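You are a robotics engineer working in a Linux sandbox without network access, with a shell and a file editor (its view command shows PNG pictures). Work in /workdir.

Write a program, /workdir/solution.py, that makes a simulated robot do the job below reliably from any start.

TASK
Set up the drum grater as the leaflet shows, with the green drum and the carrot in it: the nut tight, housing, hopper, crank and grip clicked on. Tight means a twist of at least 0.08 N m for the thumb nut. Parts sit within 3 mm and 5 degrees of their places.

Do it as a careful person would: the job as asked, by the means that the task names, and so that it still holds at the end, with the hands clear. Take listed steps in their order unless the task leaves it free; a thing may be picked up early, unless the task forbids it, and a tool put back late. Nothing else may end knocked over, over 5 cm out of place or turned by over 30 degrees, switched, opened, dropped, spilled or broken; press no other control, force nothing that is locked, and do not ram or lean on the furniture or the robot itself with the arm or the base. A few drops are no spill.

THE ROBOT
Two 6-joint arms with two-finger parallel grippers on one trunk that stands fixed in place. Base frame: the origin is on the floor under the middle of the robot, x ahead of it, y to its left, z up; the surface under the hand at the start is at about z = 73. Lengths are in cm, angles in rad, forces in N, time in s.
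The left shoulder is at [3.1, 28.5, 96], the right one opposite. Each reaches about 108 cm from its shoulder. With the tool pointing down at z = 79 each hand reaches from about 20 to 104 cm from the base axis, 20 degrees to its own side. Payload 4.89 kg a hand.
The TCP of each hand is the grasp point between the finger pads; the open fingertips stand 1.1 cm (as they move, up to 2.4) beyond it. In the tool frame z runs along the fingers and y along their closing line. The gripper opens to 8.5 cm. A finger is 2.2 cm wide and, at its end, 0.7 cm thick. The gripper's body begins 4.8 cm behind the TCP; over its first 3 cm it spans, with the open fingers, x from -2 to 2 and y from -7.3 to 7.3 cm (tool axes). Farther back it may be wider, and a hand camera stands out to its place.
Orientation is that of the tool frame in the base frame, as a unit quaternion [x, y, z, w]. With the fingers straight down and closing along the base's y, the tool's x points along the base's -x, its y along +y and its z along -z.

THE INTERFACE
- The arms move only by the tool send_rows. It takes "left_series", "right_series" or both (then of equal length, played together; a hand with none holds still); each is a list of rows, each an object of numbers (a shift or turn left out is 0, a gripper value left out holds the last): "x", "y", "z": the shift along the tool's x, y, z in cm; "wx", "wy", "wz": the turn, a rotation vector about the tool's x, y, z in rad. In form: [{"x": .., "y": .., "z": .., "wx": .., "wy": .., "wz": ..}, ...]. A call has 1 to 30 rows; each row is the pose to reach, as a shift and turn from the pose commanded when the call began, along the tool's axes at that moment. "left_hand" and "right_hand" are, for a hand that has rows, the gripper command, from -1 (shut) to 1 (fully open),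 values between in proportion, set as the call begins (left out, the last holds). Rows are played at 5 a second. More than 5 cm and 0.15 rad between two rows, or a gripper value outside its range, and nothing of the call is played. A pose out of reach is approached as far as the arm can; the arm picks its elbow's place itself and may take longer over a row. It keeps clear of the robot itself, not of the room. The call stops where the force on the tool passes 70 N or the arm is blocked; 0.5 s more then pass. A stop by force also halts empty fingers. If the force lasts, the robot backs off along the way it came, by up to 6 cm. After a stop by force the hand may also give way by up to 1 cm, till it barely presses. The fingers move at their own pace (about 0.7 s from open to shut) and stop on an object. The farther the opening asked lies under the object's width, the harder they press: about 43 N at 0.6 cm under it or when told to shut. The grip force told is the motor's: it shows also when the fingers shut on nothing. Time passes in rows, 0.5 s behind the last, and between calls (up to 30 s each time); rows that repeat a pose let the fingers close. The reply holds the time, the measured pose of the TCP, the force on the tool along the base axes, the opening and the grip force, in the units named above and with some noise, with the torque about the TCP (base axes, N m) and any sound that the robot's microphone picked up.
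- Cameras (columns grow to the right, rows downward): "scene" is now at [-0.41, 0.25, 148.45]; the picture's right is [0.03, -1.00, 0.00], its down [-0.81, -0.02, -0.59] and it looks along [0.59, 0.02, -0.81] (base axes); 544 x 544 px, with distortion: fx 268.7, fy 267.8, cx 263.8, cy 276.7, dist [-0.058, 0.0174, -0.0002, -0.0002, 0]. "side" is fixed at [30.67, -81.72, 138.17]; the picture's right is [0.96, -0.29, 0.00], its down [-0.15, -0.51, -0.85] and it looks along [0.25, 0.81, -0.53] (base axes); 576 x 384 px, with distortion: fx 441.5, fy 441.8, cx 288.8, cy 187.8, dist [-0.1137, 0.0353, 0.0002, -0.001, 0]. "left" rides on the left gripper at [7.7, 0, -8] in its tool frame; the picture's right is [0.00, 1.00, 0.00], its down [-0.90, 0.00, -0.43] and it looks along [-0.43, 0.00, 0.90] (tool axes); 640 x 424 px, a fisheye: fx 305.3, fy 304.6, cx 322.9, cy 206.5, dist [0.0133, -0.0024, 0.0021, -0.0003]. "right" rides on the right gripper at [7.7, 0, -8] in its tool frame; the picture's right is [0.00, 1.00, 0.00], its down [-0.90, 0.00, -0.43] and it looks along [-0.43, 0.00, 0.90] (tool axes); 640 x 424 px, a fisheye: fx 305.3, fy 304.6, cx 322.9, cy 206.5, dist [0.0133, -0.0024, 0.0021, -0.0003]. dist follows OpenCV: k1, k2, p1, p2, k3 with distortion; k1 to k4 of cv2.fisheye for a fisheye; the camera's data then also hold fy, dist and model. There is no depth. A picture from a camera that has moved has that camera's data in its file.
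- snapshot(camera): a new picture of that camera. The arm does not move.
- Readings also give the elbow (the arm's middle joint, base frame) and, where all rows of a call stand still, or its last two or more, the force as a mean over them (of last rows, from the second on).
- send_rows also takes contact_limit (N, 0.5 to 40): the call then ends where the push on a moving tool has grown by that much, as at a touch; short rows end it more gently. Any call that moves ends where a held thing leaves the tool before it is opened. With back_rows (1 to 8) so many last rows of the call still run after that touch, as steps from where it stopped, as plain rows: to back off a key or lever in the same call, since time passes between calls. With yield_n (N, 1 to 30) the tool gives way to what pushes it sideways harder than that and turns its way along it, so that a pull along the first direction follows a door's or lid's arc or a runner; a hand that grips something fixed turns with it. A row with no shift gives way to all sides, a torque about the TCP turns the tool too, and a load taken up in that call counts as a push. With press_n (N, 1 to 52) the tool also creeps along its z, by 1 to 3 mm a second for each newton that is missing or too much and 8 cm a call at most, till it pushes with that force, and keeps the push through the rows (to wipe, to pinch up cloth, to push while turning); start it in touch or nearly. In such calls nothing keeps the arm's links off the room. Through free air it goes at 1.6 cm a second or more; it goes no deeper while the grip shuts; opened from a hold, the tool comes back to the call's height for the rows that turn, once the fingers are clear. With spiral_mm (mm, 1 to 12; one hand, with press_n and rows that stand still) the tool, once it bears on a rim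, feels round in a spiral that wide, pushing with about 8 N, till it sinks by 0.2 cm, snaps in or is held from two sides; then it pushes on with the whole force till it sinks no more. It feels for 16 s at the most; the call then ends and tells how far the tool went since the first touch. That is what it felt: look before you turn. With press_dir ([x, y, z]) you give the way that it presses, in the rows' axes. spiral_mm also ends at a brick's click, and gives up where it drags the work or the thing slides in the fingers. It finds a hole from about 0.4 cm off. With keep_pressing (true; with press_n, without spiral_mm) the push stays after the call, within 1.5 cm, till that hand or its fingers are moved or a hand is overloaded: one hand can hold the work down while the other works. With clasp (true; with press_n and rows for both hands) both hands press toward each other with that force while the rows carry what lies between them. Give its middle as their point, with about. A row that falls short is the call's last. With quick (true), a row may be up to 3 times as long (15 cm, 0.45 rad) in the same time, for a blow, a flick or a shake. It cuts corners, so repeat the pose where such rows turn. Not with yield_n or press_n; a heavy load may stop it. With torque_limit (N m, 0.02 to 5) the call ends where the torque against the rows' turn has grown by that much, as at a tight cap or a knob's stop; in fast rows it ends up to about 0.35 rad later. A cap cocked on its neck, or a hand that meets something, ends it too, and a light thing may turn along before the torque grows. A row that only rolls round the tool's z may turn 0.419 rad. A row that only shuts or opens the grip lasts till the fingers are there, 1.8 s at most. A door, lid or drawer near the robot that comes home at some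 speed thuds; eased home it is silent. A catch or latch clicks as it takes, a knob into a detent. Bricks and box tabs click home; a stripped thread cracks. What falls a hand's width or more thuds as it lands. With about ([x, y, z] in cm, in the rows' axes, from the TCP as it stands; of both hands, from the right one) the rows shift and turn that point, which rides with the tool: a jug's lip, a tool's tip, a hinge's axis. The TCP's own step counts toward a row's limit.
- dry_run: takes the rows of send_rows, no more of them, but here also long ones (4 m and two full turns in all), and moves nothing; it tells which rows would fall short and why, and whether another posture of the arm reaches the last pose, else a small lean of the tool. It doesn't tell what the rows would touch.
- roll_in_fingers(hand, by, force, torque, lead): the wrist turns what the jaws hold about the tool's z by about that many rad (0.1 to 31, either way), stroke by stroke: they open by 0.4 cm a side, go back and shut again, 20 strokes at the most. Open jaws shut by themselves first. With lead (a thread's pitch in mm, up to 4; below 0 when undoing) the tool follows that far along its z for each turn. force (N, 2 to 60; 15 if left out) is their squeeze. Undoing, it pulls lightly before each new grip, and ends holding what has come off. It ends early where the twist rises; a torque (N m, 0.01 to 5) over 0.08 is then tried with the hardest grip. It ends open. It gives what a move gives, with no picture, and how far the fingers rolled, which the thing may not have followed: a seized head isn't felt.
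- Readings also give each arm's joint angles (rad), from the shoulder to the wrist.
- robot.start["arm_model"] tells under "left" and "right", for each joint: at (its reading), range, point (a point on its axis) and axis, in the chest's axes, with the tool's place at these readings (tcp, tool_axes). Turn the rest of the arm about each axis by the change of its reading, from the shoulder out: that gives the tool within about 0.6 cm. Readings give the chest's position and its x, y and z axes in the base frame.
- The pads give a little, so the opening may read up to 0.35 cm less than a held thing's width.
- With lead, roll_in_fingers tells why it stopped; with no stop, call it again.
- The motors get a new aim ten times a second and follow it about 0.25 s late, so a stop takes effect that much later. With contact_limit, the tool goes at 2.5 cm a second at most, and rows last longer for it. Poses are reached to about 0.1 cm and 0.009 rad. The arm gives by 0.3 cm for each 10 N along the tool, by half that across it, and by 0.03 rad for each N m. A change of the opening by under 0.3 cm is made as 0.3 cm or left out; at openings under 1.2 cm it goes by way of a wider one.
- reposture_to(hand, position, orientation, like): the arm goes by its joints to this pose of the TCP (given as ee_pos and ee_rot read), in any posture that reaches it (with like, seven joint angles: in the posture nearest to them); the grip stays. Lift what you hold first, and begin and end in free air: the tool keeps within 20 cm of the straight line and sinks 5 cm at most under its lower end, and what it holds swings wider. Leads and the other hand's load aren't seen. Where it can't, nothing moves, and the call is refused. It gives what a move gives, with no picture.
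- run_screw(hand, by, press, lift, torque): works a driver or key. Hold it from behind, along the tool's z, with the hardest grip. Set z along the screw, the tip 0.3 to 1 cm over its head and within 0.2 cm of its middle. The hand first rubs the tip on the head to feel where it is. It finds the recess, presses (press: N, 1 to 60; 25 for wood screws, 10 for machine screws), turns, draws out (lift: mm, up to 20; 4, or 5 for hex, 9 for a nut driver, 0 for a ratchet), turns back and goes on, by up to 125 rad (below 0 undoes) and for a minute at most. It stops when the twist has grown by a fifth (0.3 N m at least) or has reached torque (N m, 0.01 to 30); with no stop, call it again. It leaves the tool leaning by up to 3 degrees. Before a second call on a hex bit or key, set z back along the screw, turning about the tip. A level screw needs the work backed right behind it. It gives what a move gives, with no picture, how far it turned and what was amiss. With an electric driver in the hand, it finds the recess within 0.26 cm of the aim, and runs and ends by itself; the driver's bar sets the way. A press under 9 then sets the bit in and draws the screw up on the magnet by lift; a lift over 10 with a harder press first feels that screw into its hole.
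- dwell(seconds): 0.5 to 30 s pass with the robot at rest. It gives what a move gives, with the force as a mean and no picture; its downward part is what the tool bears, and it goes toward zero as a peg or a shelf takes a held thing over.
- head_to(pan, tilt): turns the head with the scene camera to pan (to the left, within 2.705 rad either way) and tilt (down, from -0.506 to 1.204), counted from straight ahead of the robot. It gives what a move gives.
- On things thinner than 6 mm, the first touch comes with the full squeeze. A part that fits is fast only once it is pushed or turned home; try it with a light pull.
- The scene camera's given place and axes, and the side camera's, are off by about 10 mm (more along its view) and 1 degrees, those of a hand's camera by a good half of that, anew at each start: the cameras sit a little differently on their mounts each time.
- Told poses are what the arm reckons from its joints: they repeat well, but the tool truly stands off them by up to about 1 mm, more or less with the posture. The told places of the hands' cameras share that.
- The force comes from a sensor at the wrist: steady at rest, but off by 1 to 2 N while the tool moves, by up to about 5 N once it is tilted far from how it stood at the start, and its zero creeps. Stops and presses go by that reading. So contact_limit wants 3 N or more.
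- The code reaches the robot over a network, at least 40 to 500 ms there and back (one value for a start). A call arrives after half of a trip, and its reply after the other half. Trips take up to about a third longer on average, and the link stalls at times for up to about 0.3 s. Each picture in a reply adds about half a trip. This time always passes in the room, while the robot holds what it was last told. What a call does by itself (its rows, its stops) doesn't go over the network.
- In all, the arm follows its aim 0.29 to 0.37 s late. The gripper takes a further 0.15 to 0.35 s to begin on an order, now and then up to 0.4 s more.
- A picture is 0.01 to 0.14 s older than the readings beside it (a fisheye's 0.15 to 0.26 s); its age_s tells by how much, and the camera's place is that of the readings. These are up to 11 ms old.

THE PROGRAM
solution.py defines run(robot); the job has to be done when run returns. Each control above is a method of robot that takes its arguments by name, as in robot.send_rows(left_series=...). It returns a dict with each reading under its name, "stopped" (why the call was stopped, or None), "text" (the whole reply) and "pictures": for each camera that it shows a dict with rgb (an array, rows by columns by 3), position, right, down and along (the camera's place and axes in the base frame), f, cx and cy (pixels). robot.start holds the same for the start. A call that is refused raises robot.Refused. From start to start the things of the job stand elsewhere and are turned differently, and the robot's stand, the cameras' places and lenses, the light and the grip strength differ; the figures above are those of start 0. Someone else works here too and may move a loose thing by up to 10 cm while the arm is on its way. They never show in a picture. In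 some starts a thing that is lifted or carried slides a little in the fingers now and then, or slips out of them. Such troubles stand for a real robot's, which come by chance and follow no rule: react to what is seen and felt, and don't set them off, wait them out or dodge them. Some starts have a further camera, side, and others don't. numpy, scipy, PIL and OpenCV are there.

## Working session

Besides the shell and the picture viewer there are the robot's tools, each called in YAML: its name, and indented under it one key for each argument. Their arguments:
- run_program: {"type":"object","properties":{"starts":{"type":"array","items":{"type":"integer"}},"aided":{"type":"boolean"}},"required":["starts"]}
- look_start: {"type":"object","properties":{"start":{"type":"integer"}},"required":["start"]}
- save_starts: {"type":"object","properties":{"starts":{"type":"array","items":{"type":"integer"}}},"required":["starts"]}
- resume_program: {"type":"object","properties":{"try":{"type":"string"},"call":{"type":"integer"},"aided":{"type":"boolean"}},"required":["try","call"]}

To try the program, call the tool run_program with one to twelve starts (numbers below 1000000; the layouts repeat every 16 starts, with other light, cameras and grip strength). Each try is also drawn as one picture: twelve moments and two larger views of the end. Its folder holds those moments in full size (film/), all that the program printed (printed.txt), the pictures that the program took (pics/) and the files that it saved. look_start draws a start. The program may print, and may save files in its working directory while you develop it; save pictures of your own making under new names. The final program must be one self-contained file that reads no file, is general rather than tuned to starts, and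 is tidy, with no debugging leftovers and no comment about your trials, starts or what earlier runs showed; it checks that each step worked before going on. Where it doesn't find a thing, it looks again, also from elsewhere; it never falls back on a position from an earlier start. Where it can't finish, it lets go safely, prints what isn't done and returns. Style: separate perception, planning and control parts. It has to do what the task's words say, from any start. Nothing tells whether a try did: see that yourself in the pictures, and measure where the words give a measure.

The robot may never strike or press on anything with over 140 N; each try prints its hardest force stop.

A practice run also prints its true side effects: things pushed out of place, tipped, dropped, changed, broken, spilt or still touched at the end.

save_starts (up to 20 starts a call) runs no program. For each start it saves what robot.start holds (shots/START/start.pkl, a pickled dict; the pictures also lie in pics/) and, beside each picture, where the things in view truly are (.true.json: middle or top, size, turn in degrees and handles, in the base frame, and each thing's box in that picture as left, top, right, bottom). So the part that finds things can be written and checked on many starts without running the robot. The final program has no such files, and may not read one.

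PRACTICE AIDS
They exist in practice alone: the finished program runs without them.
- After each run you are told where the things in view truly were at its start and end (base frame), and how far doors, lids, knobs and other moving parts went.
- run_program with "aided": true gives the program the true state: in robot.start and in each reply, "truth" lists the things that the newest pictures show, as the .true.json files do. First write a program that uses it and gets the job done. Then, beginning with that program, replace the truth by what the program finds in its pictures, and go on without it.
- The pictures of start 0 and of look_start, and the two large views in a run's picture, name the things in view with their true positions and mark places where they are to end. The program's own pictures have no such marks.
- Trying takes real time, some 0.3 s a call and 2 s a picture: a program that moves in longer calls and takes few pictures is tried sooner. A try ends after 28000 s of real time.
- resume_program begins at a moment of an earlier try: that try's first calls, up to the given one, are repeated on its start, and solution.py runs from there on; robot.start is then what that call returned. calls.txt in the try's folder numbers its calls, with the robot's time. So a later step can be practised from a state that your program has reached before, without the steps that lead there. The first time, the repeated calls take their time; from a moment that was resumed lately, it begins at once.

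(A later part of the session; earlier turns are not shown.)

```bash
cd /workdir; cat src/80_work.py
```

```text
class Handler:
    """Takes loose parts up and sets them down."""

    def __init__(self, body, scout):
        self.body, self.scout, self.world = body, scout, body.world
        self.grasps = {}

    def grip(self, name, hold, tool):
        """Goes in from where the hand stands back, shuts the fingers and checks that they stop at the part's width."""
        body, hand = self.body, hold.hand
        body.line(hand, tool @ shift(0, 0, 1 - BACK_OFF))
        blocked = body.line(hand, tool, 0.5, contact_limit=8)
        if not blocked:
            body.rest(hand, 2, opening=0)
        if blocked or abs(self.world.gaps[hand] - hold.grasp.width) > 0.45:
            self.open_and_back_off(hand, hold.opening)
            raise Setback(f'the fingers missed the {name}')

    def take(self, name, hold, T):
        """Takes hold of a part at a pose. The pads centre it between them and set it square to them."""
        world, hand = self.world, hold.hand
        self.grip(name, hold, hold.moved_with(name, T))
        planned = inverse(hold.grasp.tool)
        off = nearest_twin(name, inverse(self.body.tool(hand)) @ T, planned) @ hold.grasp.tool
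        self.scout.gripped[hand] = shift(off[0, 3], 0, off[2, 3]) @ turn(Y * rotation_vector(off)[1]) @ planned
        self.grasps[hand] = hold.grasp
        world.poses.pop(name, None)
        world.held = {hand: (name, self.scout.gripped[hand]), other(hand): None}

    def pick(self, name, hold, views):
        body, world, hand = self.body, self.world, hold.hand
        body.park(other(hand))
        body.travel(hand, hold.tool @ shift(0, 0, -BACK_OFF), hold.opening)
        self.scout.confirm(name, views + [body.picture(hand)])
        self.take(name, hold, world.poses[name])
        if body.line(hand, shift(0, 0, 4) @ body.tool(hand), 1.5):
            raise Setback(f'the {name} could not be lifted')
        self.check_hold(hand, [body.picture(hand)])

    def hand_over(self, giver):
        """Passes the held part to the other hand, which takes it as its seat needs it."""
        body, world, taker = self.body, self.world, other(giver)
        name = world.held[giver][0]
        plan = taker in SEATS[name].hands and plan_handover(world, name, giver, self.present_grasp(giver))
        if not plan:
            raise Setback(f'the {name} cannot reach its seat as it is held')
        _, show, take = plan
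        body.park(taker)
        body.travel(giver, show.tool)
        body.travel(taker, take.tool @ shift(0, 0, -BACK_OFF), take.opening)
        self.check_hold(giver, [body.picture(giver), body.picture(taker)])
        if not alike(name, show.part, world.where(name), 0.45, 8 * DEG):
            raise Setback(f'the {name} has slid in the fingers')
        self.take(name, take, world.where(name))
        self.open_and_back_off(giver, show.opening)
        self.check_hold(taker, [body.picture(taker), body.picture(giver)])

    def has_lost(self, hand):
        return self.world.gaps[hand] < self.grasps[hand].width - max(0.25, 0.3 * self.grasps[hand].width)

    def check_hold(self, hand, views):
        if self.has_lost(hand) or self.scout.measure_held(hand, views) < 0.2:
            raise Setback(f'the {self.world.held[hand][0]} has slipped')

    def present_grasp(self, hand):
        """The planned grasp or, if the part has slid, the one that the hand has now."""
        (name, lies), planned = self.world.held[hand], self.grasps[hand]
        if alike(name, lies, inverse(planned.tool), 0.25, 4 * DEG):
            return planned
        lies = nearest_twin(name, lies, inverse(planned.tool))
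        return Grasp(inverse(lies), planned.width, angle_between(lies[:3, 2], -Z) / DEG, planned.cost)

    def open_and_back_off(self, hand, opening):
        self.body.rest(hand, 2, opening)
        self.body.line(hand, self.body.tool(hand) @ shift(0, 0, -BACK_OFF), 1.5)

    def let_go(self, hand, opening):
        world = self.world
        name = world.held[hand][0]
        world.poses[name], world.held[hand] = world.where(name), None
        self.open_and_back_off(hand, opening)

    def note_loss(self, hand):
        """Opens a hand that its part has slipped from, and leaves the part to be searched for."""
        name = self.world.held[hand][0]
        self.let_go(hand, self.grasps[hand].opening(1.0))
        self.scout.lose(name)

    def tool_for(self, hand, T, like):
        """The tool's pose that puts the held part at a pose, turned as nearly as can be like another."""
        name, lies = self.world.held[hand]
        return nearest_twin(name, T, like @ lies) @ inverse(lies)

    def set_down(self, hold):
        body, hand = self.body, hold.hand
        body.travel(hand, shift(0, 0, 4) @ hold.tool)
        self.scout.measure_held(hand, [body.picture(hand)])
        tool = self.tool_for(hand, hold.part, hold.tool)
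        if not body.line(hand, shift(0, 0, 0.8) @ tool, 0.5, contact_limit=6):
            body.line(hand, shift(0, 0, -0.6) @ tool, 0.1, contact_limit=4)
        self.let_go(hand, hold.opening)

    def put_aside(self, hand):
        """Sets the held part down at a free place."""
        name = self.world.held[hand][0]
        self.body.park(other(hand))
        hold = resting_hold(Space(self.world, hand), name, self.present_grasp(hand))
        if not hold:
            raise Setback(f'there is no place to set the {name} down')
        self.set_down(hold)

    def plan(self, name):
        """How to take a loose part and where to leave it; the left hand lets the drum go if the right one needs help."""
        world, plans = self.world, []
        for T in ends_swapped(name, world.poses[name]):
            world.poses[name] = T
            plans.append((*plan_transfer(world, name), T))
        cost, take, leave, world.poses[name] = min(plans, key=lambda plan: plan[0])
        if world.steadying and cost > 9:
            self.release_drum()
            return self.plan(name)
        return take, leave

    def fetch(self, name):
        """Gets a loose part into a hand, held so that it can go to its seat."""
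        world = self.world
        for _ in range(4):
            take, leave = self.plan(name)
            planned = world.poses[name]
            views = self.scout.examine(take.hand if take else self.scout.free_hand(planned[:3, 3]), name)
            if self.scout.review(name, views) or not take or not alike(name, planned, world.poses[name], 0.4, 5 * DEG):
                take, leave = self.plan(name)
            if not take:
                raise Setback(f'there is no way to take the {name}')
            self.pick(name, take, views)
            if leave == 'other hand':
                self.hand_over(take.hand)
            if leave in ('seat', 'other hand'):
                return
            self.set_down(leave)
        raise Setback(f'the {name} cannot be held as its seat needs it')

    def seat_hold(self, hand):
        """The hold with which a hand can bring its part to the seat, or None."""
        name = self.world.held[hand][0]
        if hand not in SEATS[name].hands:
            return None
        return seat_site(Space(self.world, hand, making_way=True), name, [self.present_grasp(hand)]).best()

    def retake(self, name):
        """Takes hold of a part that is partly in its seat; gives the hold."""
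        world, seat = self.world, SEATS[name]
        for hand in seat.hands:
            hold = seat_site(Space(world, hand, [name], making_way=True), name, at=world.poses[name]).best()
            if hold:
                self.body.park(other(hand))
                self.body.travel(hand, hold.tool @ shift(0, 0, -BACK_OFF), hold.opening)
                return hold
        raise Setback(f'there is no way to take the {name} in its seat')

    def release_drum(self):
        if self.world.steadying:
            self.world.steadying = False
            self.open_and_back_off('left', 7.5)

    def steady_drum(self):
        """Holds the drum in the housing by its flange, and pushes it home."""
        if not self.world.steadying:
            hold = self.retake('drum')
            self.grip('drum', hold, hold.tool)
            self.world.steadying = True
            self.scout.measure_base('crank', self.scout.look_at_seat('bush'))
            true_up(self.world)
        self.body.press('left', SEATS['drum'].way(self.world), 4, 4)


THREAD_PITCH = 0.125
FREE_RUN = 26.0   # how far in rad a nut that has just caught can be spun on without meeting the crank
TIGHT = 0.2       # the twist in N m to which it is done up


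class Screwing:
    """The strokes of a hand that holds the nut at the shaft."""

    def __init__(self, body, hold):
        world, seat = body.world, SEATS['nut']
        self.body, self.hand, self.opening = body, hold.hand, hold.opening
        self.axis, self.centre, self.nominal = seat.way(world), seat.home(world)[:3, 3], body.tool(hold.hand)
        self.first, self.last = free_turn(Space(world, self.hand), self.nominal, self.axis, self.centre, self.opening)

    @property
    def angle(self):
        middle = (self.first + self.last) / 2
        return middle + rotation_vector(self.body.tool(self.hand) @ inverse(turn(self.axis * middle) @ self.nominal)) @ self.axis

    def swing_to(self, goal, step, **options):
        """Turns the hand to an angle, going forward with the thread; gives the reason if it was stopped."""
        begun = self.angle
        angles = np.linspace(begun, goal, 2 + int(abs(goal - begun) / step))[1:]
        depths = ((self.body.tool(self.hand) - self.nominal)[:3, 3] @ self.axis
                  + THREAD_PITCH / (2 * np.pi) * np.maximum(angles - begun, 0))
        return self.body.play(self.hand, [shift(self.axis * d) @ turn(self.axis * a, self.centre) @ self.nominal
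                                          for a, d in zip(angles, depths)], **options)

    def catch(self):
        """Presses the nut on the thread while turning it; tells whether it then holds against a light pull."""
        body, hand = self.body, self.hand
        for _ in range(2):
            self.swing_to(max(self.first, self.last - 4.0), 0.14)
            self.swing_to(self.last, 0.14, **body.pressing(hand, self.axis, 5))
            body.press(hand, self.axis, 1, 4)
            if body.is_fast(hand, self.axis):
                return True
        return False

    def new_grip(self):
        self.body.rest(self.hand, 1, self.opening)
        self.swing_to(self.first, 0.4, quick=True)
        self.body.rest(self.hand, 3, 0)
        self.body.zero(self.hand)

    def twist(self):
        """The steady twist against turning on."""
        self.body.rest(self.hand, 4)
        return -self.body.twist(self.hand, self.axis, self.centre)

    def snug(self):
        """Turns on in small steps; tells whether the twist rose to a tight one."""
        for _ in range(8):
            self.swing_to(self.angle + 0.04, 0.02)
            if self.twist() > TIGHT:
                return True
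        return False

    def tighten(self, free_run, has_lost):
        """Turns the nut on, quickly while it is sure to run free; tells whether it came to take a tight twist."""
        turned = 0.0
        while turned < 2.5 * FREE_RUN:
            if self.angle > self.last - 0.15:
                self.new_grip()
                if has_lost(self.hand):
                    return False
            begun = self.angle
            if turned + self.last - begun < free_run:
                stopped = self.swing_to(self.last, 0.4, quick=True, torque_limit=1.5 * TIGHT)
            else:
                stopped = self.swing_to(self.last, 0.14, torque_limit=TIGHT)
            if stopped and self.snug():
                return True
            turned += max(self.angle - begun, 0.5) + 8 * bool(stopped)
        return False


class Fitter:
    """Puts parts in their seats."""

    def __init__(self, body, scout, handler):
        self.body, self.scout, self.handler, self.world = body, scout, handler, body.world

    def short_of(self, name):
        """How far the held part still is from where it is to be let go."""
        return SEATS[name].miss(self.world, self.world.where(name))[0] - SEATS[name].drop

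    def line_up(self, hand, name):
        """Brings the held part before its seat, measuring both; gives the hold at the seat."""
        body, world, scout, handler, seat = self.body, self.world, self.scout, self.handler, SEATS[name]
        hold = handler.seat_hold(hand)
        if not hold:
            raise Setback(f'the {name} cannot reach its seat as it is held')

        def before_seat(distance):
            return shift(-seat.way(world) * (seat.lead + distance)) @ handler.tool_for(hand, seat.release(world), hold.tool)

        body.park(other(hand))
        room = Space(world, hand).clearance(world.arms[hand].solve([before_seat(STANDOFF + d) for d in (3, 2, 1)]),
                                            world.gaps[hand], world.held[hand])
        body.travel(hand, before_seat(STANDOFF + 3 - np.append(room > 0.5, True).argmax()))
        views = [body.picture(hand)]
        handler.check_hold(hand, views)
        scout.measure_base(name, views)
        body.line(hand, before_seat(STANDOFF), 1.5)
        now = [body.picture(hand)]
        if name == 'drum':
            mouth = carry(world.poses['housing'], -5.0 * X)
            now += filter(None, [scout.look('right', mouth, 22, np.arctan2(world.stand[1, 1], world.stand[0, 1]) + 0.5, 55 * DEG)])
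        handler.check_hold(hand, now)
        scout.measure_base(name, views + now)
        body.park(other(hand))
        body.line(hand, before_seat(0.3), 1.0)
        return hold

    def advance(self, hand, name, beyond):
        """Moves the held part toward a little beyond its place, until it touches."""
        seat, body = SEATS[name], self.body
        distance = self.short_of(name) + beyond
        for stretch, pace in ((distance - 2.5, 0.35), (min(distance, 2.5), 0.12)):
            if stretch > 0 and body.line(hand, shift(seat.way(self.world) * stretch) @ body.tool(hand), pace, contact_limit=5):
                return

    def wiggle(self, hand, way, radius):
        """Pushes lightly while giving way sideways, going round a small circle and rocking about the way."""
        body = self.body
        middle, across = body.eased(hand, way), axes(way, Z + 0.1 * X)[:, :2]
        centre = self.world.where(self.world.held[hand][0])[:3, 3]
        phases = np.linspace(0, 2 * np.pi, 10) if radius else []
        poses = [shift(radius * across @ [np.cos(a), np.sin(a)]) @ turn(way * 0.25 * radius * np.sin(2 * a), centre) @ middle
                 for a in phases]
        body.play(hand, poses + [middle] * 4, **body.pressing(hand, way, 6))

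    def slide_in(self, hand, name):
        """Slides the held part into its seat, feeling round where it is held up; tells whether it got there."""
        seat, way = SEATS[name], SEATS[name].way(self.world)
        slack = 0.2 if name == 'bowl' else 0.35
        beyond = 0 if seat.drop else -0.15 if name == 'drum' else 0.3
        self.advance(hand, name, beyond)
        radii = [0, 0.08, 0.15]
        while radii and self.short_of(name) > slack and not seat.drop and not self.handler.has_lost(hand):
            before, radius = self.short_of(name), radii.pop(0)
            if radius and before > seat.lead - 0.5:
                self.body.press(hand, way, 6, 3, spiral_mm=4)
                radii = []
            else:
                self.wiggle(hand, way, radius)
            if slack < self.short_of(name) < before - 0.4:
                self.advance(hand, name, beyond)
                radii = [0, 0.08, 0.15]
        return self.short_of(name) < slack + 0.25 and not self.handler.has_lost(hand)

    def push_harder(self, hand, name, most):
        """Pushes harder and harder until a part clicks; tells whether it did.

        The crank is pushed against the left hand, in small steps so that the stand never takes much of the push."""
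        body, backed = self.body, name == 'crank'
        push = body.clasp if backed else functools.partial(body.press, hand, SEATS[name].way(self.world))
        force = 0
        while force < most and not body.has_clicked():
            force += 4.5 if backed or force else 18
            push(force, 4)
        while force > 1.5:
            force = max(1.5, force - 7) if backed else 1.5
            push(force, 4)
        return body.has_clicked()

    def before_push(self, name):
        """Takes a hand before a part that sits in its seat, for one of pushes_on; gives the hold and the tool's pose for it."""
        body, world = self.body, self.world
        true_up(world)
        hold = push_hold(world, name)
        if not hold:
            raise Setback(f'there is no way to push the {name} home')
        body.park(other(hold.hand))
        body.travel(hold.hand, hold.tool @ shift(0, 0, -BACK_OFF), hold.opening)
        self.scout.measure_base(name, [body.picture(hold.hand)])
        return hold, hold.moved_with(name, seated_pose(world, name))

    def brace_drum(self):
        """Changes the left hand's hold on the drum's flange for a touch on its end."""
        body, way = self.body, SEATS['drum'].way(self.world)
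        body.rest('left', 2, 7.5)
        pads = carry(body.tool('left'), gripper_corners(5.0)[:16])
        overlap = ((pads - SEATS['drum'].home(self.world)[:3, 3]) @ way).max()
        body.line('left', shift(-way * (overlap + 0.4)) @ body.tool('left'), 1.0)
        body.rest('left', 3, 5.0)
        body.touch('left', way, 0.8)

    def press_home(self, name):
        """Pushes with the ends of the fingers on a part that sits in its seat; tells whether it clicked."""
        body, backed = self.body, name == 'crank'
        hold, tool = self.before_push(name)
        if backed:
            self.brace_drum()
        body.line(hold.hand, tool @ shift(0, 0, -2), 1.5)
        body.line(hold.hand, tool, 0.3, contact_limit=5)
        body.tare(hold.hand)
        clicked = body.touch(hold.hand, SEATS[name].way(self.world), 1.0) and self.push_harder(hold.hand, name, 36)
        body.line(hold.hand, body.tool(hold.hand) @ shift(0, 0, -BACK_OFF), 1.5)
        self.handler.release_drum()
        return clicked

    def squeeze_grip(self):
        """Squeezes grip and crank together in one hand, which leaves the stand unloaded; tells whether the grip clicked."""
        self.handler.release_drum()
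        hold, tool = self.before_push('grip')
        self.handler.grip('grip', hold, tool)
        self.body.rest(hold.hand, 2)
        self.handler.open_and_back_off(hold.hand, hold.opening)
        return self.body.has_clicked()

    def screw_on(self, hold, begun):
        """Screws the held nut on, which may be on the thread already; tells whether it got tight."""
        if not begun:
            self.advance(hold.hand, 'nut', -0.5)
        screwing = Screwing(self.body, hold)
        if not begun and not screwing.catch():
            self.withdraw(hold.hand, 'nut')
            raise Setback('the nut did not catch the thread')
        return screwing.tighten(0 if begun else FREE_RUN - 4, self.handler.has_lost)

    def refit_housing(self):
        """Presses the housing on again after its clip has come undone."""
        self.handler.release_drum()
        self.body.popped = False
        clicked = self.press_home('hopper' if 'hopper' in self.world.fitted else 'housing')
        if not clicked and self.scout.standing_proud('housing', self.scout.look_at_seat('housing')):
            self.body.popped = True
            raise Setback('the housing has come undone')

    def withdraw(self, hand, name):
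        seat = SEATS[name]
        distance = seat.lead + STANDOFF - self.short_of(name)
        if distance > 0:
            self.body.line(hand, shift(-seat.way(self.world) * distance) @ self.body.tool(hand), 0.4, contact_limit=12)

    def take_to_seat(self, name):
        """Gets a part before its seat, or takes it where it is in there already; gives the hold and which of these it was."""
        world, handler, seat = self.world, self.handler, SEATS[name]
        backed = seat.base in ('drum', 'crank')
        if not backed:
            handler.release_drum()
        if not world.holder(name) and name not in world.poses:
            self.scout.hunt(name)
        true_up(world)
        begun = not world.holder(name) and seat.begun(world, world.poses[name])
        if not world.holder(name) and not begun:
            handler.fetch(name)
        if not begun and not handler.seat_hold(world.holder(name)):
            handler.hand_over(world.holder(name))
        if backed:
            handler.steady_drum()
        if begun:
            hold = handler.retake(name)
            handler.take(name, hold, world.poses[name])
        else:
            hold = self.line_up(world.holder(name), name)
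        self.body.tare(*(HANDS if backed else [hold.hand]))
        return hold, begun

    def put_in(self, name):
        """Brings a part home and lets it go; tells whether it was felt or heard to become fast, if it has to."""
        world, seat = self.world, SEATS[name]
        hold, begun = self.take_to_seat(name)
        if name == 'nut':
            fast = self.screw_on(hold, begun)
        elif self.slide_in(hold.hand, name):
            fast = not seat.clicks or name != 'grip' and self.push_harder(hold.hand, name, 30)
        else:
            self.withdraw(hold.hand, name)
            raise Setback(f'the {name} did not go into its seat')
        if name == 'drum':
            world.poses[name], world.held[hold.hand], world.steadying = world.where(name), None, True
        else:
            self.handler.let_go(hold.hand, hold.opening)
        if seat.clicks or seat.drop:
            world.poses[name] = seated_pose(world, name)
        if seat.clicks and not fast:
            fast = self.squeeze_grip() if name == 'grip' else self.press_home(name)
        return fast

    def fit(self, name):
        """One attempt at one of the leaflet's steps."""
        world, scout, seat = self.world, self.scout, SEATS[name]
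        fast = self.put_in(name)
        self.body.popped = self.body.popped and name != 'housing'
        views = scout.look_at_seat(name)
        if not scout.seated(name, views) or not fast and (not seat.clicks or scout.standing_proud(name, views)):
            raise Setback(f'the {name} is not home')
        world.fitted.append(name)
```

```bash
cd /workdir; cat src/00_head.py src/42_world.py src/44_grasp.py
```

```text
"""Sets up the drum grater as its leaflet shows.

Parts of the program:
  shapes      the forms of the parts and of the gripper
  perception  finds the parts in the cameras' pictures by their edges and colours
  planning    arm kinematics, clearances, grasps and paths
  control     moves, grasps and force-guided insertions
  job         the leaflet's steps, each checked before the next

Lengths are in cm, angles in rad, forces in N. A pose is a 4x4 matrix.
"""
import copy
import functools
import itertools

import cv2
import numpy as np
from scipy.sparse.csgraph import dijkstra
from scipy.spatial import cKDTree
from scipy.spatial.transform import Rotation

X, Y, Z = np.eye(3)
DEG = np.pi / 180


def unit(v):
    v = np.asarray(v, float)
    return v / max(np.linalg.norm(v), 1e-12)


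def pose(rotation=None, position=(0, 0, 0)):
    T = np.eye(4)
    if rotation is not None:
        T[:3, :3] = rotation
    T[:3, 3] = position
    return T


def shift(x, y=None, z=None):
    return pose(None, x if y is None else (x, y, z))


def turn(vector, about=(0, 0, 0)):
    """The turn by a rotation vector about a point."""
    R = cv2.Rodrigues(np.asarray(vector, float))[0]
    return pose(R, np.asarray(about, float) - R @ about)


def inverse(T):
    return pose(T[:3, :3].T, -T[:3, :3].T @ T[:3, 3])


def carry(T, points):
    return points @ T[:3, :3].T + T[:3, 3]


def rotation_vector(T):
    return Rotation.from_matrix(T[:3, :3]).as_rotvec()


def axes(z, x):
    """The rotation with this z axis whose x axis lies nearest to x."""
    z = unit(z)
    x = unit(x - z * np.dot(x, z))
    return np.column_stack([x, np.cross(z, x), z])


def angle_between(a, b):
    return float(np.arccos(np.clip(np.dot(unit(a), unit(b)), -1, 1)))


def swing(a, b):
    """The rotation vector of the least turn that takes direction a to direction b."""
    return unit(np.cross(a, b)) * angle_between(a, b)


def apart(A, B):
    """The distance and the angle between two poses."""
    cosine = (np.sum(A[:3, :3] * B[:3, :3]) - 1) / 2
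    return float(np.linalg.norm(A[:3, 3] - B[:3, 3])), float(np.arccos(np.clip(cosine, -1, 1)))


TABLE_HEIGHT = 73.0
PARKED = {hand: pose(axes(-Z, -X), (42, 44 * side, 106)) for hand, side in zip(HANDS, (1, -1))}


class World:
    """What is known about where things are."""

    def __init__(self, start):
        self.arms = {hand: Arm(start, hand) for hand in HANDS}
        self.joints, self.tools, self.gaps = {}, {}, {}
        self.held = {hand: None for hand in HANDS}   # (name, the part's pose in the tool frame)
        self.steadying = False                       # whether the left hand holds the drum still in the housing
        self.poses = {}
        self.fitted = ['stand']
        self.level = TABLE_HEIGHT + BOARD_THICK
        self.board = None                            # the stand's first pose, which tells where the board lies

    @property
    def stand(self):
        return self.poses['stand']

    def busy(self, hand):
        return bool(self.held[hand]) or hand == 'left' and self.steadying

    def holder(self, name):
        return next((hand for hand, held in self.held.items() if held and held[0] == name), None)

    def posed(self, hold):
        """A copy of the world in which a hand has a hold."""
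        world = copy.copy(self)
        world.joints = {**self.joints, hold.hand: self.arms[hold.hand].solve(hold.tool)[0]}
        world.gaps = {**self.gaps, hold.hand: hold.grasp.width}
        return world

    def off_board(self, points):
        """How far points lie outside the board's outline; below zero on the board."""
        return (np.abs(carry(inverse(self.board), points)[..., :2] - BOARD_MIDDLE) - BOARD_HALF).max(axis=-1)

    def off_plate(self, points):
        """The same for the stand's plate."""
        return (np.abs(carry(inverse(self.stand), points)[..., :2] - PLATE_MIDDLE) - PLATE_HALF).max(axis=-1)

    def ground(self, points):
        """The height of the board, the table or the robot's trunk under points."""
        if self.board is None:
            return np.full(points.shape[:-1], self.level + 10)
        height = self.level - BOARD_THICK * (self.off_board(points) > 0.25)
        return np.where(points[..., 0] < 20, 81.0, height)

    def levels(self, spot, reach):
        """The heights on which a thing within reach of a spot may lie."""
        point = np.array([*spot, self.level])
        outside = self.off_board(point)
        return [self.level + rise for rise, near in ((0, outside < reach), (-BOARD_THICK, outside > -reach),
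                                                     (PLATE_TOP, self.off_plate(point) < reach / 2)) if near]

    def things(self, without=()):
        """(shape, pose) of everything that is not in a hand."""
        return [(SHAPES[name.split(':')[0]], T) for name, T in self.poses.items() if name not in without]

    def racks(self):
        return [name for name in self.poses if ':' in name]

    def blockers(self, *names):
        """(shape, pose) of the things whose form is known well enough to tell what they hide of some parts."""
        carried = [(SHAPES[held[0]], self.tools[hand] @ held[1]) for hand, held in self.held.items() if held and held[0] not in names]
        return self.things([*names, 'pot', *self.racks()]) + carried

    def where(self, name):
        """The pose of a part, whether it lies somewhere or is in a hand."""
        hand = self.holder(name)
        return self.tools[hand] @ self.held[hand][1] if hand else self.poses[name]

    def move(self, name, T):
        """Notes a new pose of a part; what is fitted to it goes along."""
        change = T @ inverse(self.poses[name])
        self.poses[name] = T
        for part in self.fitted[1:]:
            if SEATS[part].base == name:
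                self.move(part, change @ self.poses[part])


def arm_balls(arm, q):
    """The tool's poses, and balls (centres, radii) that cover the arm up to the gripper, for rows of joint angles."""
    T, points = arm.forward(q)
    base, elbow, end, first, second = points.transpose(1, 0, 2)
    across, link = (first - end) / arm.aside, (second - first) / arm.wrist
    z = T[:, :3, 2]
    chains = [(base + 13.8 * across, elbow + 13.8 * across, 7, 6.2), (elbow, end, 9, 5.0),
              (end - 2 * across, first, 5, 4.2), (first - 2 * link, second, 5, 4.1),
              (second - 3.3 * z, second + 11.5 * z, 7, 4.05)]
    centres = np.stack([a + share * (b - a) for a, b, n, _ in chains for share in np.linspace(0, 1, n)], axis=1)
    return T, centres, np.concatenate([np.full(n, r) for _, _, n, r in chains])


def box_distance(points, boxes):
    """How far points in the tool frame are from the nearest of some boxes; below zero inside one."""
    nearest = np.full(len(points), np.inf)
    for T, size in boxes:
        out = np.abs((points - T[:3, 3]) @ T[:3, :3]) - size
        nearest = np.minimum(nearest, np.linalg.norm(np.maximum(out, 0), axis=1) + np.minimum(out.max(axis=1), 0))
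    return nearest


@functools.lru_cache(maxsize=None)
def gripper_corners(gap):
    return np.concatenate([carry(T, BOX_CORNERS * size) for T, size in gripper_boxes(gap)])


@functools.lru_cache(maxsize=None)
def gripper_skin(gap):
    lattice = np.array(list(itertools.product(np.linspace(-1, 1, 3), np.linspace(-1, 1, 3), np.linspace(-1, 1, 5))))
    return np.concatenate([carry(T, lattice * size) for T, size in gripper_boxes(gap)])


class Space:
    """The room that one arm has, with the other arm as it stands or, if that is empty and may make way, parked."""

    FAR = 4.0

    def __init__(self, world, hand, without=(), making_way=False):
        self.world, self.hand, self.arm = world, hand, world.arms[hand]
        second = other(hand)
        held, joints = world.held[second], world.joints[second]
        if making_way and not world.busy(second):
            joints = world.arms[second].solve(PARKED[second])
        (T,), (self.balls,), self.radii = arm_balls(world.arms[second], joints)
        clouds = [carry(where, shape.skin) for shape, where in world.things(without)]
        clouds.append(carry(T, gripper_skin(round(world.gaps[second], 1))))
        if held and held[0] not in without:
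            clouds.append(carry(T @ held[1], SHAPES[held[0]].skin))
        self.points = np.concatenate(clouds)
        self.tree = cKDTree(self.points)

    def clearance(self, q, gap, load=None):
        """The least distance to anything, for rows of joint angles; the arm's links count 1 cm less.

        A load is (name, pose in the tool frame)."""
        q = np.atleast_2d(q)
        room = np.full(len(q), -1.0)
        valid = np.nonzero(~np.isnan(q).any(axis=1))[0]
        if len(valid):
            room[valid] = self._clearance(q[valid], round(gap, 1), load)
        return room

    def _clearance(self, q, gap, load):
        T, centres, radii = arm_balls(self.arm, q)
        boxes, corners = gripper_boxes(gap), gripper_corners(gap)
        if load:
            skin = SHAPES[load[0]].skin
            carried = carry(load[1], skin[::1 + len(skin) // 150])
            corners = np.concatenate([corners, carried])
        corners = corners @ T[:, :3, :3].transpose(0, 2, 1) + T[:, None, :3, 3]
        links = np.minimum(self.tree.query(centres, distance_upper_bound=12)[0], centres[..., 2] - self.world.ground(centres))
        room = np.minimum((corners[..., 2] - self.world.ground(corners)).min(axis=1), (links - radii).min(axis=1) - 1)
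        rim = corners[:, ::3]
        room = np.minimum(room, self._between(centres, radii, self.balls, self.radii) - 2)
        room = np.minimum(room, self._between(rim, 0, self.balls, self.radii) - 1.5)
        room = np.minimum(room, self._between(rim, 0, centres[:, :19], radii[:19]) - 1)
        room = np.minimum(room, self._between(centres[:, 26:], radii[26:], centres[:, :14], radii[:14]) - 1)
        if load:
            room = np.minimum(room, self.tree.query(corners[:, -len(carried):], distance_upper_bound=self.FAR)[0].min(axis=1))
        for i in np.nonzero(room > 0)[0]:
            near = self.points[self.tree.query_ball_point(carry(T[i], -5.0 * Z), 15)]
            near = (near - T[i, :3, 3]) @ T[i, :3, :3]
            near = near[(np.abs(near[:, 1]) < 10) & (near[:, 2] < 5) & (np.abs(near[:, 0]) < np.where(near[:, 2] < -5.4, 12.5, 4.5))]
            room[i] = min(room[i], box_distance(near, boxes).min(initial=2.5))
        return np.minimum(room, 2.5)

    def fingers_blocked(self, tools, gap):
        """A quick test that finds most of the tool poses in which a finger lies in something."""
        cores = np.array(list(itertools.product((-0.72, 0.72), (gap / 2 + 0.38, -gap / 2 - 0.38),
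                                                fingertip(gap) - np.array([0.38, 1.4, 3.0]))))
        cores = cores @ tools[:, :3, :3].transpose(0, 2, 1) + tools[:, None, :3, 3]
        room = np.minimum(self.tree.query(cores, distance_upper_bound=1)[0], cores[..., 2] - self.world.ground(cores))
        return room.min(axis=1) < 0.42

    @staticmethod
    def _between(centres, radii, others, other_radii):
        gaps = np.linalg.norm(centres[:, :, None] - others[..., None, :, :], axis=3) - other_radii
        return (gaps.min(axis=2) - radii).min(axis=1)

    def along(self, ways, gap, load=None):
        """The least clearance along each of several ways (arrays of tool poses), and the joint angles at their starts."""
        ways = np.asarray(ways)
        q = self.arm.solve(ways).reshape(len(ways), -1, 6)
        steady = np.abs(np.diff(q, axis=1)).max(axis=(1, 2), initial=0) < 0.9
        room = np.where(steady & ~np.isnan(q).any(axis=(1, 2)), np.inf, -1.0)
        for i in range(q.shape[1]):
            room[room > 0] = np.minimum(room[room > 0], self.clearance(q[room > 0, i], gap, load))
        return room, q[:, 0]


def strain(q):
    """How awkward postures are: a stretched elbow, a wrist near its singular line or its ends."""
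    q = np.atleast_2d(q)
    return (3 * np.maximum(0, 0.7 - q[:, 2]) + 2 * np.maximum(0, 0.35 - np.abs(np.sin(q[:, 4])))
            + 0.6 * np.maximum(0, np.abs(q[:, 5]) - 2.2) + 0.3 * np.maximum(0, np.abs(q[:, 3] - 1.8) - 1.4))


def joint_line(arm, a, b, fineness=1.0):
    """Joint angles from a (left out) to b, spaced as the arm's rows may be."""
    count = max(1, int(np.ceil(np.abs(b - a).max() / 0.16 * fineness)))
    while True:
        q = a + np.linspace(0, 1, count + 1)[:, None] * (b - a)
        T = arm.forward(q)[0]
        steps = np.array([apart(A, B) for A, B in zip(T, T[1:])]).max(axis=0) / [4.4, 0.135] * fineness
        if steps.max() <= 1:
            return q[1:]
        count = max(count + 1, int(count * steps.max()))


def plan_path(space, start, goal, gap, load=None, margin=1.2):
    """Postures that lead from start to goal (straight lines in joint space between them), or None."""
    arm = space.arm
    ends = space.clearance([start, goal], gap, load)
    end_points = arm.forward([start, goal])[0][:, :3, 3]

    def free(a, b):
        q = joint_line(arm, a, b, 2.5)
        away = np.linalg.norm(arm.forward(q)[0][:, None, :3, 3] - end_points, axis=2)
        needed = np.minimum(margin, (ends - 0.1 + 0.2 * away).min(axis=1))
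        return all((space.clearance(q[k::3], gap, load) >= needed[k::3]).all() for k in range(min(3, len(q))))

    def ways_out(q):
        T = arm.forward(q)[0][0]
        out = [arm.solve(shift(0, 0, up) @ T @ shift(0, 0, -back))[0]
               for up, back in ((6, 0), (0, 6), (12, 0), (8, 7), (20, 0))]
        return [q] + [o for o in out if not np.isnan(o).any() and free(q, o)]

    if free(start, goal):
        return [goal]
    firsts, lasts = ways_out(start), ways_out(goal)
    pairs = sorted(itertools.product(firsts, lasts), key=lambda p: np.linalg.norm(np.diff([start, *p, goal], axis=0), axis=1).sum())
    for a, b in pairs[1:]:
        if free(a, b):
            return [a, b, goal]
    random = np.random.default_rng(0)
    for spread in np.linspace(0.1, 0.9, 60):
        a, b = firsts[random.integers(len(firsts))], lasts[random.integers(len(lasts))]
        via = a + random.uniform(0.2, 0.8) * (b - a) + random.normal(0, spread, 6) * [0.4, 0.4, 0.5, 1, 0.6, 1]
        via[1] -= 0.3 * spread
        via = arm.solve(arm.forward(via)[0])[0]
        if space.clearance(via, gap, load)[0] > margin and free(a, via) and free(via, b):
            return [a, via, b, goal]
    return None


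def camera_at(point, direction, distance, roll=0.0):
    """The tool pose whose camera looks at a point along a direction, with the tool as upright as it can be."""
    along = unit(direction)
    heading = along - Z * along[2]
    camera = pose(axes(along, np.cross(unit(heading) + Z, along)), point - along * distance)
    return camera @ turn(Z * roll) @ inverse(MOUNT)


def slanted(heading, slant):
    """The downward direction that leans by a slant toward a heading."""
    return np.array([np.cos(heading) * np.sin(slant), np.sin(heading) * np.sin(slant), -np.cos(slant)])


class Grasp:
    """A way to hold a part: the tool's pose in the part's frame, and the part's width between the pads."""

    def __init__(self, tool, width, tilt, cost):
        self.tool, self.width, self.tilt, self.cost = tool, width, tilt, cost

    def opening(self, slack):
        return min(WIDEST, self.width + slack)

    def resembles(self, grasp):
        return self.width == grasp.width and angle_between(self.tool[:3, 2], grasp.tool[:3, 2]) < 20 * DEG


def pinches(point, closing, approach, width, tilts, depths, cost=0.0, sides=(0.0,)):
    """Grasps at a point, tilted about the closing line, with the fingertips some depth past the point."""
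    closing, grasps = unit(closing), []
    for tilt, depth, side, flip in itertools.product(tilts, depths, sides, (1, -1)):
        z = turn(closing * tilt * DEG)[:3, :3] @ unit(approach)
        x = np.cross(closing, z)
        tcp = np.array(point) - z * (fingertip(width) - depth) + x * side * np.sign(tilt)
        if tilt or not side:
            grasps.append(Grasp(pose(axes(z, x * flip), tcp), width, abs(tilt),
                                cost + 0.6 * (1 - depth / depths[0]) + 0.5 * abs(side)))
    return grasps


@functools.lru_cache(maxsize=None)
def grasps_of(name):
    """The grasps of a part, up to turns that leave it the same, in which only the pads touch it."""
    every, half = range(-165, 181, 15), range(-90, 91, 15)
    wall = unit([0.36, 0, 0.93])
    grasps = {
        'bowl': lambda: (pinches([4.02, 0, 3.15], np.cross(Y, wall), -wall, 0.4, (0, 15, -15, 30, -30), (0.9,))
                         + pinches([0, 0, 0.9], Y, Z, 7.0, (0, 15, -15), (0.5,), 3.0)),
        'housing': lambda: ([g for c in (X, Y) for z in (6.4, 5.0) for g in
                             pinches([0, 0, z], c, -Z, 3.96, range(-135, 136, 15), (1.3, 0.7), 0.2 * (6.4 - z))]
                            + pinches([0.48, 0, -4.2], X, Z, 3.66, range(-120, 121, 15), (0.8,), 1.0)
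                            + [g for c in (Y, Z) for x in (-3.3, 3.65) for g in
                               pinches([x, 0, 0], c, -X * np.sign(x), 6.04, range(-90, 91, 30), (1.0,), 1.0)]),
        'drum': lambda: [g for a in np.arange(-45, 45, 7.5) * DEG for c in [np.array([-np.sin(a), np.cos(a), 0])] for g in (
            pinches([0, 0, -0.2], c, np.cross(c, Z), 5.76, (0,), (1.3,))
            + pinches([0, 0, 0.45], c, Z, 5.76, (0, 30, -30, 60, -60), (0.45,), 0.8, (0, 0.6, -0.6))
            + pinches([0, 0, 4.5], c, np.cross(c, Z), 5.18, (0, 30, -30), (1.0,), 1.0))],
        'bush': lambda: (pinches([0, 0, 1.3], Y, -Z, 3.18, every, (0.26,), 0, (0, 0.7, -0.7))
                         + pinches([0, 0, 1.2], Y, -Z, 3.18, every, (0.7,), 0.3)
                         + pinches([0, 0, 0.35], Y, Z, 2.3, (0, 15, -15), (0.3,), 0.5)
                         + pinches([0, 0, 0.8], Z, -X, 1.59, (0,), (0.9,), 1.0)),
        'crank': lambda: (pinches([0, 0, 0.65], Y, -Z, 1.96, every, (0.42, 0.2), 0, (0, 0.7, -0.7))
                          + pinches([3.4, 0, 0.35], Y, -Z, 0.98, every, (0.2,), 1.5)
                          + pinches([3.4, 0, 0.35], Z, -Y, 0.7, every, (0.4,), 1.5)),
        'nut': lambda: (pinches([0, 0, 0.7], Y, -Z, 2.84, every, (0.4, 0.2), 0, (0, 0.7, -0.7))
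                        + pinches([0, 0, 0.87], Z, -X, 1.75, (0,), (0.9,), 1.0)),
        'grip': lambda: pinches([0, 0, 2.0], Y, -Z, 2.14, every, (0.7, 0.35)),
        'hopper': lambda: (pinches([0, 0, 3.4], Y, -Z, 5.8, every, (1.2, 0.7))
                           + pinches([0, 0, 0.6], Y, Z, 4.68, range(-60, 61, 15), (0.5,), 0.5)
                           + pinches([0, 2.58, 3.0], unit([0, 0.956, -0.293]), [0, -0.293, -0.956], 0.35, (0, 20, -20), (0.7,), 1.5)),
        'carrot': lambda: (pinches([0, 0, 2.9], Y, -Z, 2.86, half, (0.6,))
                           + pinches([0, 0, 1.8], Y, -Z, 2.86, every, (0.9, 0.5), 0.5)),
        'pusher': lambda: (pinches([0, 0, 5.3], Y, -Z, 3.18, half, (0.9, 0.5))
                           + [g for c in (Y, X + Y) for g in pinches([0, 0, 7.5], c, -Z, 2.64, (0,), (0.8,), 0.3)]
                           + pinches([0, 0, 3.3], Y, -Z, 3.18, every, (0.9,), 0.5)),
    }[name]()
    skin = SHAPES[name].skin

    def only_pads(g):
        local = carry(inverse(g.tool), skin)
        return (box_distance(local, gripper_boxes(round(g.width, 1))[4:]).min() > 0.15
                and box_distance(local, gripper_boxes(round(g.opening(1.0), 1))).min() > 0.05)

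    return [g for g in grasps if only_pads(g)]


def pushes_on(name):
    """Grasps that make a part click on without trusting to friction.

    The fingers' ends stand just short of its rim or hub; the grip is squeezed together with the crank."""
    return {
        'housing': lambda: (pinches([0.48, 0, 8.24], Y, -Z, 2.93, (0,), (-0.4,))
                            + pinches([0, 0, 8.24], X, -Z, 2.93, (0,), (-0.4,), 0.5)),
        'hopper': lambda: pinches([0, 0, 3.57], Y, -Z, 4.8, (0,), (-0.4,)),
        'crank': lambda: [g for tilt in (15, 30, 45, 60) for c in (Y, X + Y, X - Y, X) for g in
                          pinches([0, 0, 1.19], c, -Z, 1.25, (tilt, -tilt), (-0.5,), tilt / 60, (1.1,))],
        'grip': lambda: pinches([0, 0, 1.43], Z, -X, 4.3, (0,), (0.9,)),
    }[name]()


def twins(name):
    folds = SHAPES[name].folds
    return np.array([turn(Z * 2 * np.pi * k / folds) for k in range(folds)])
```

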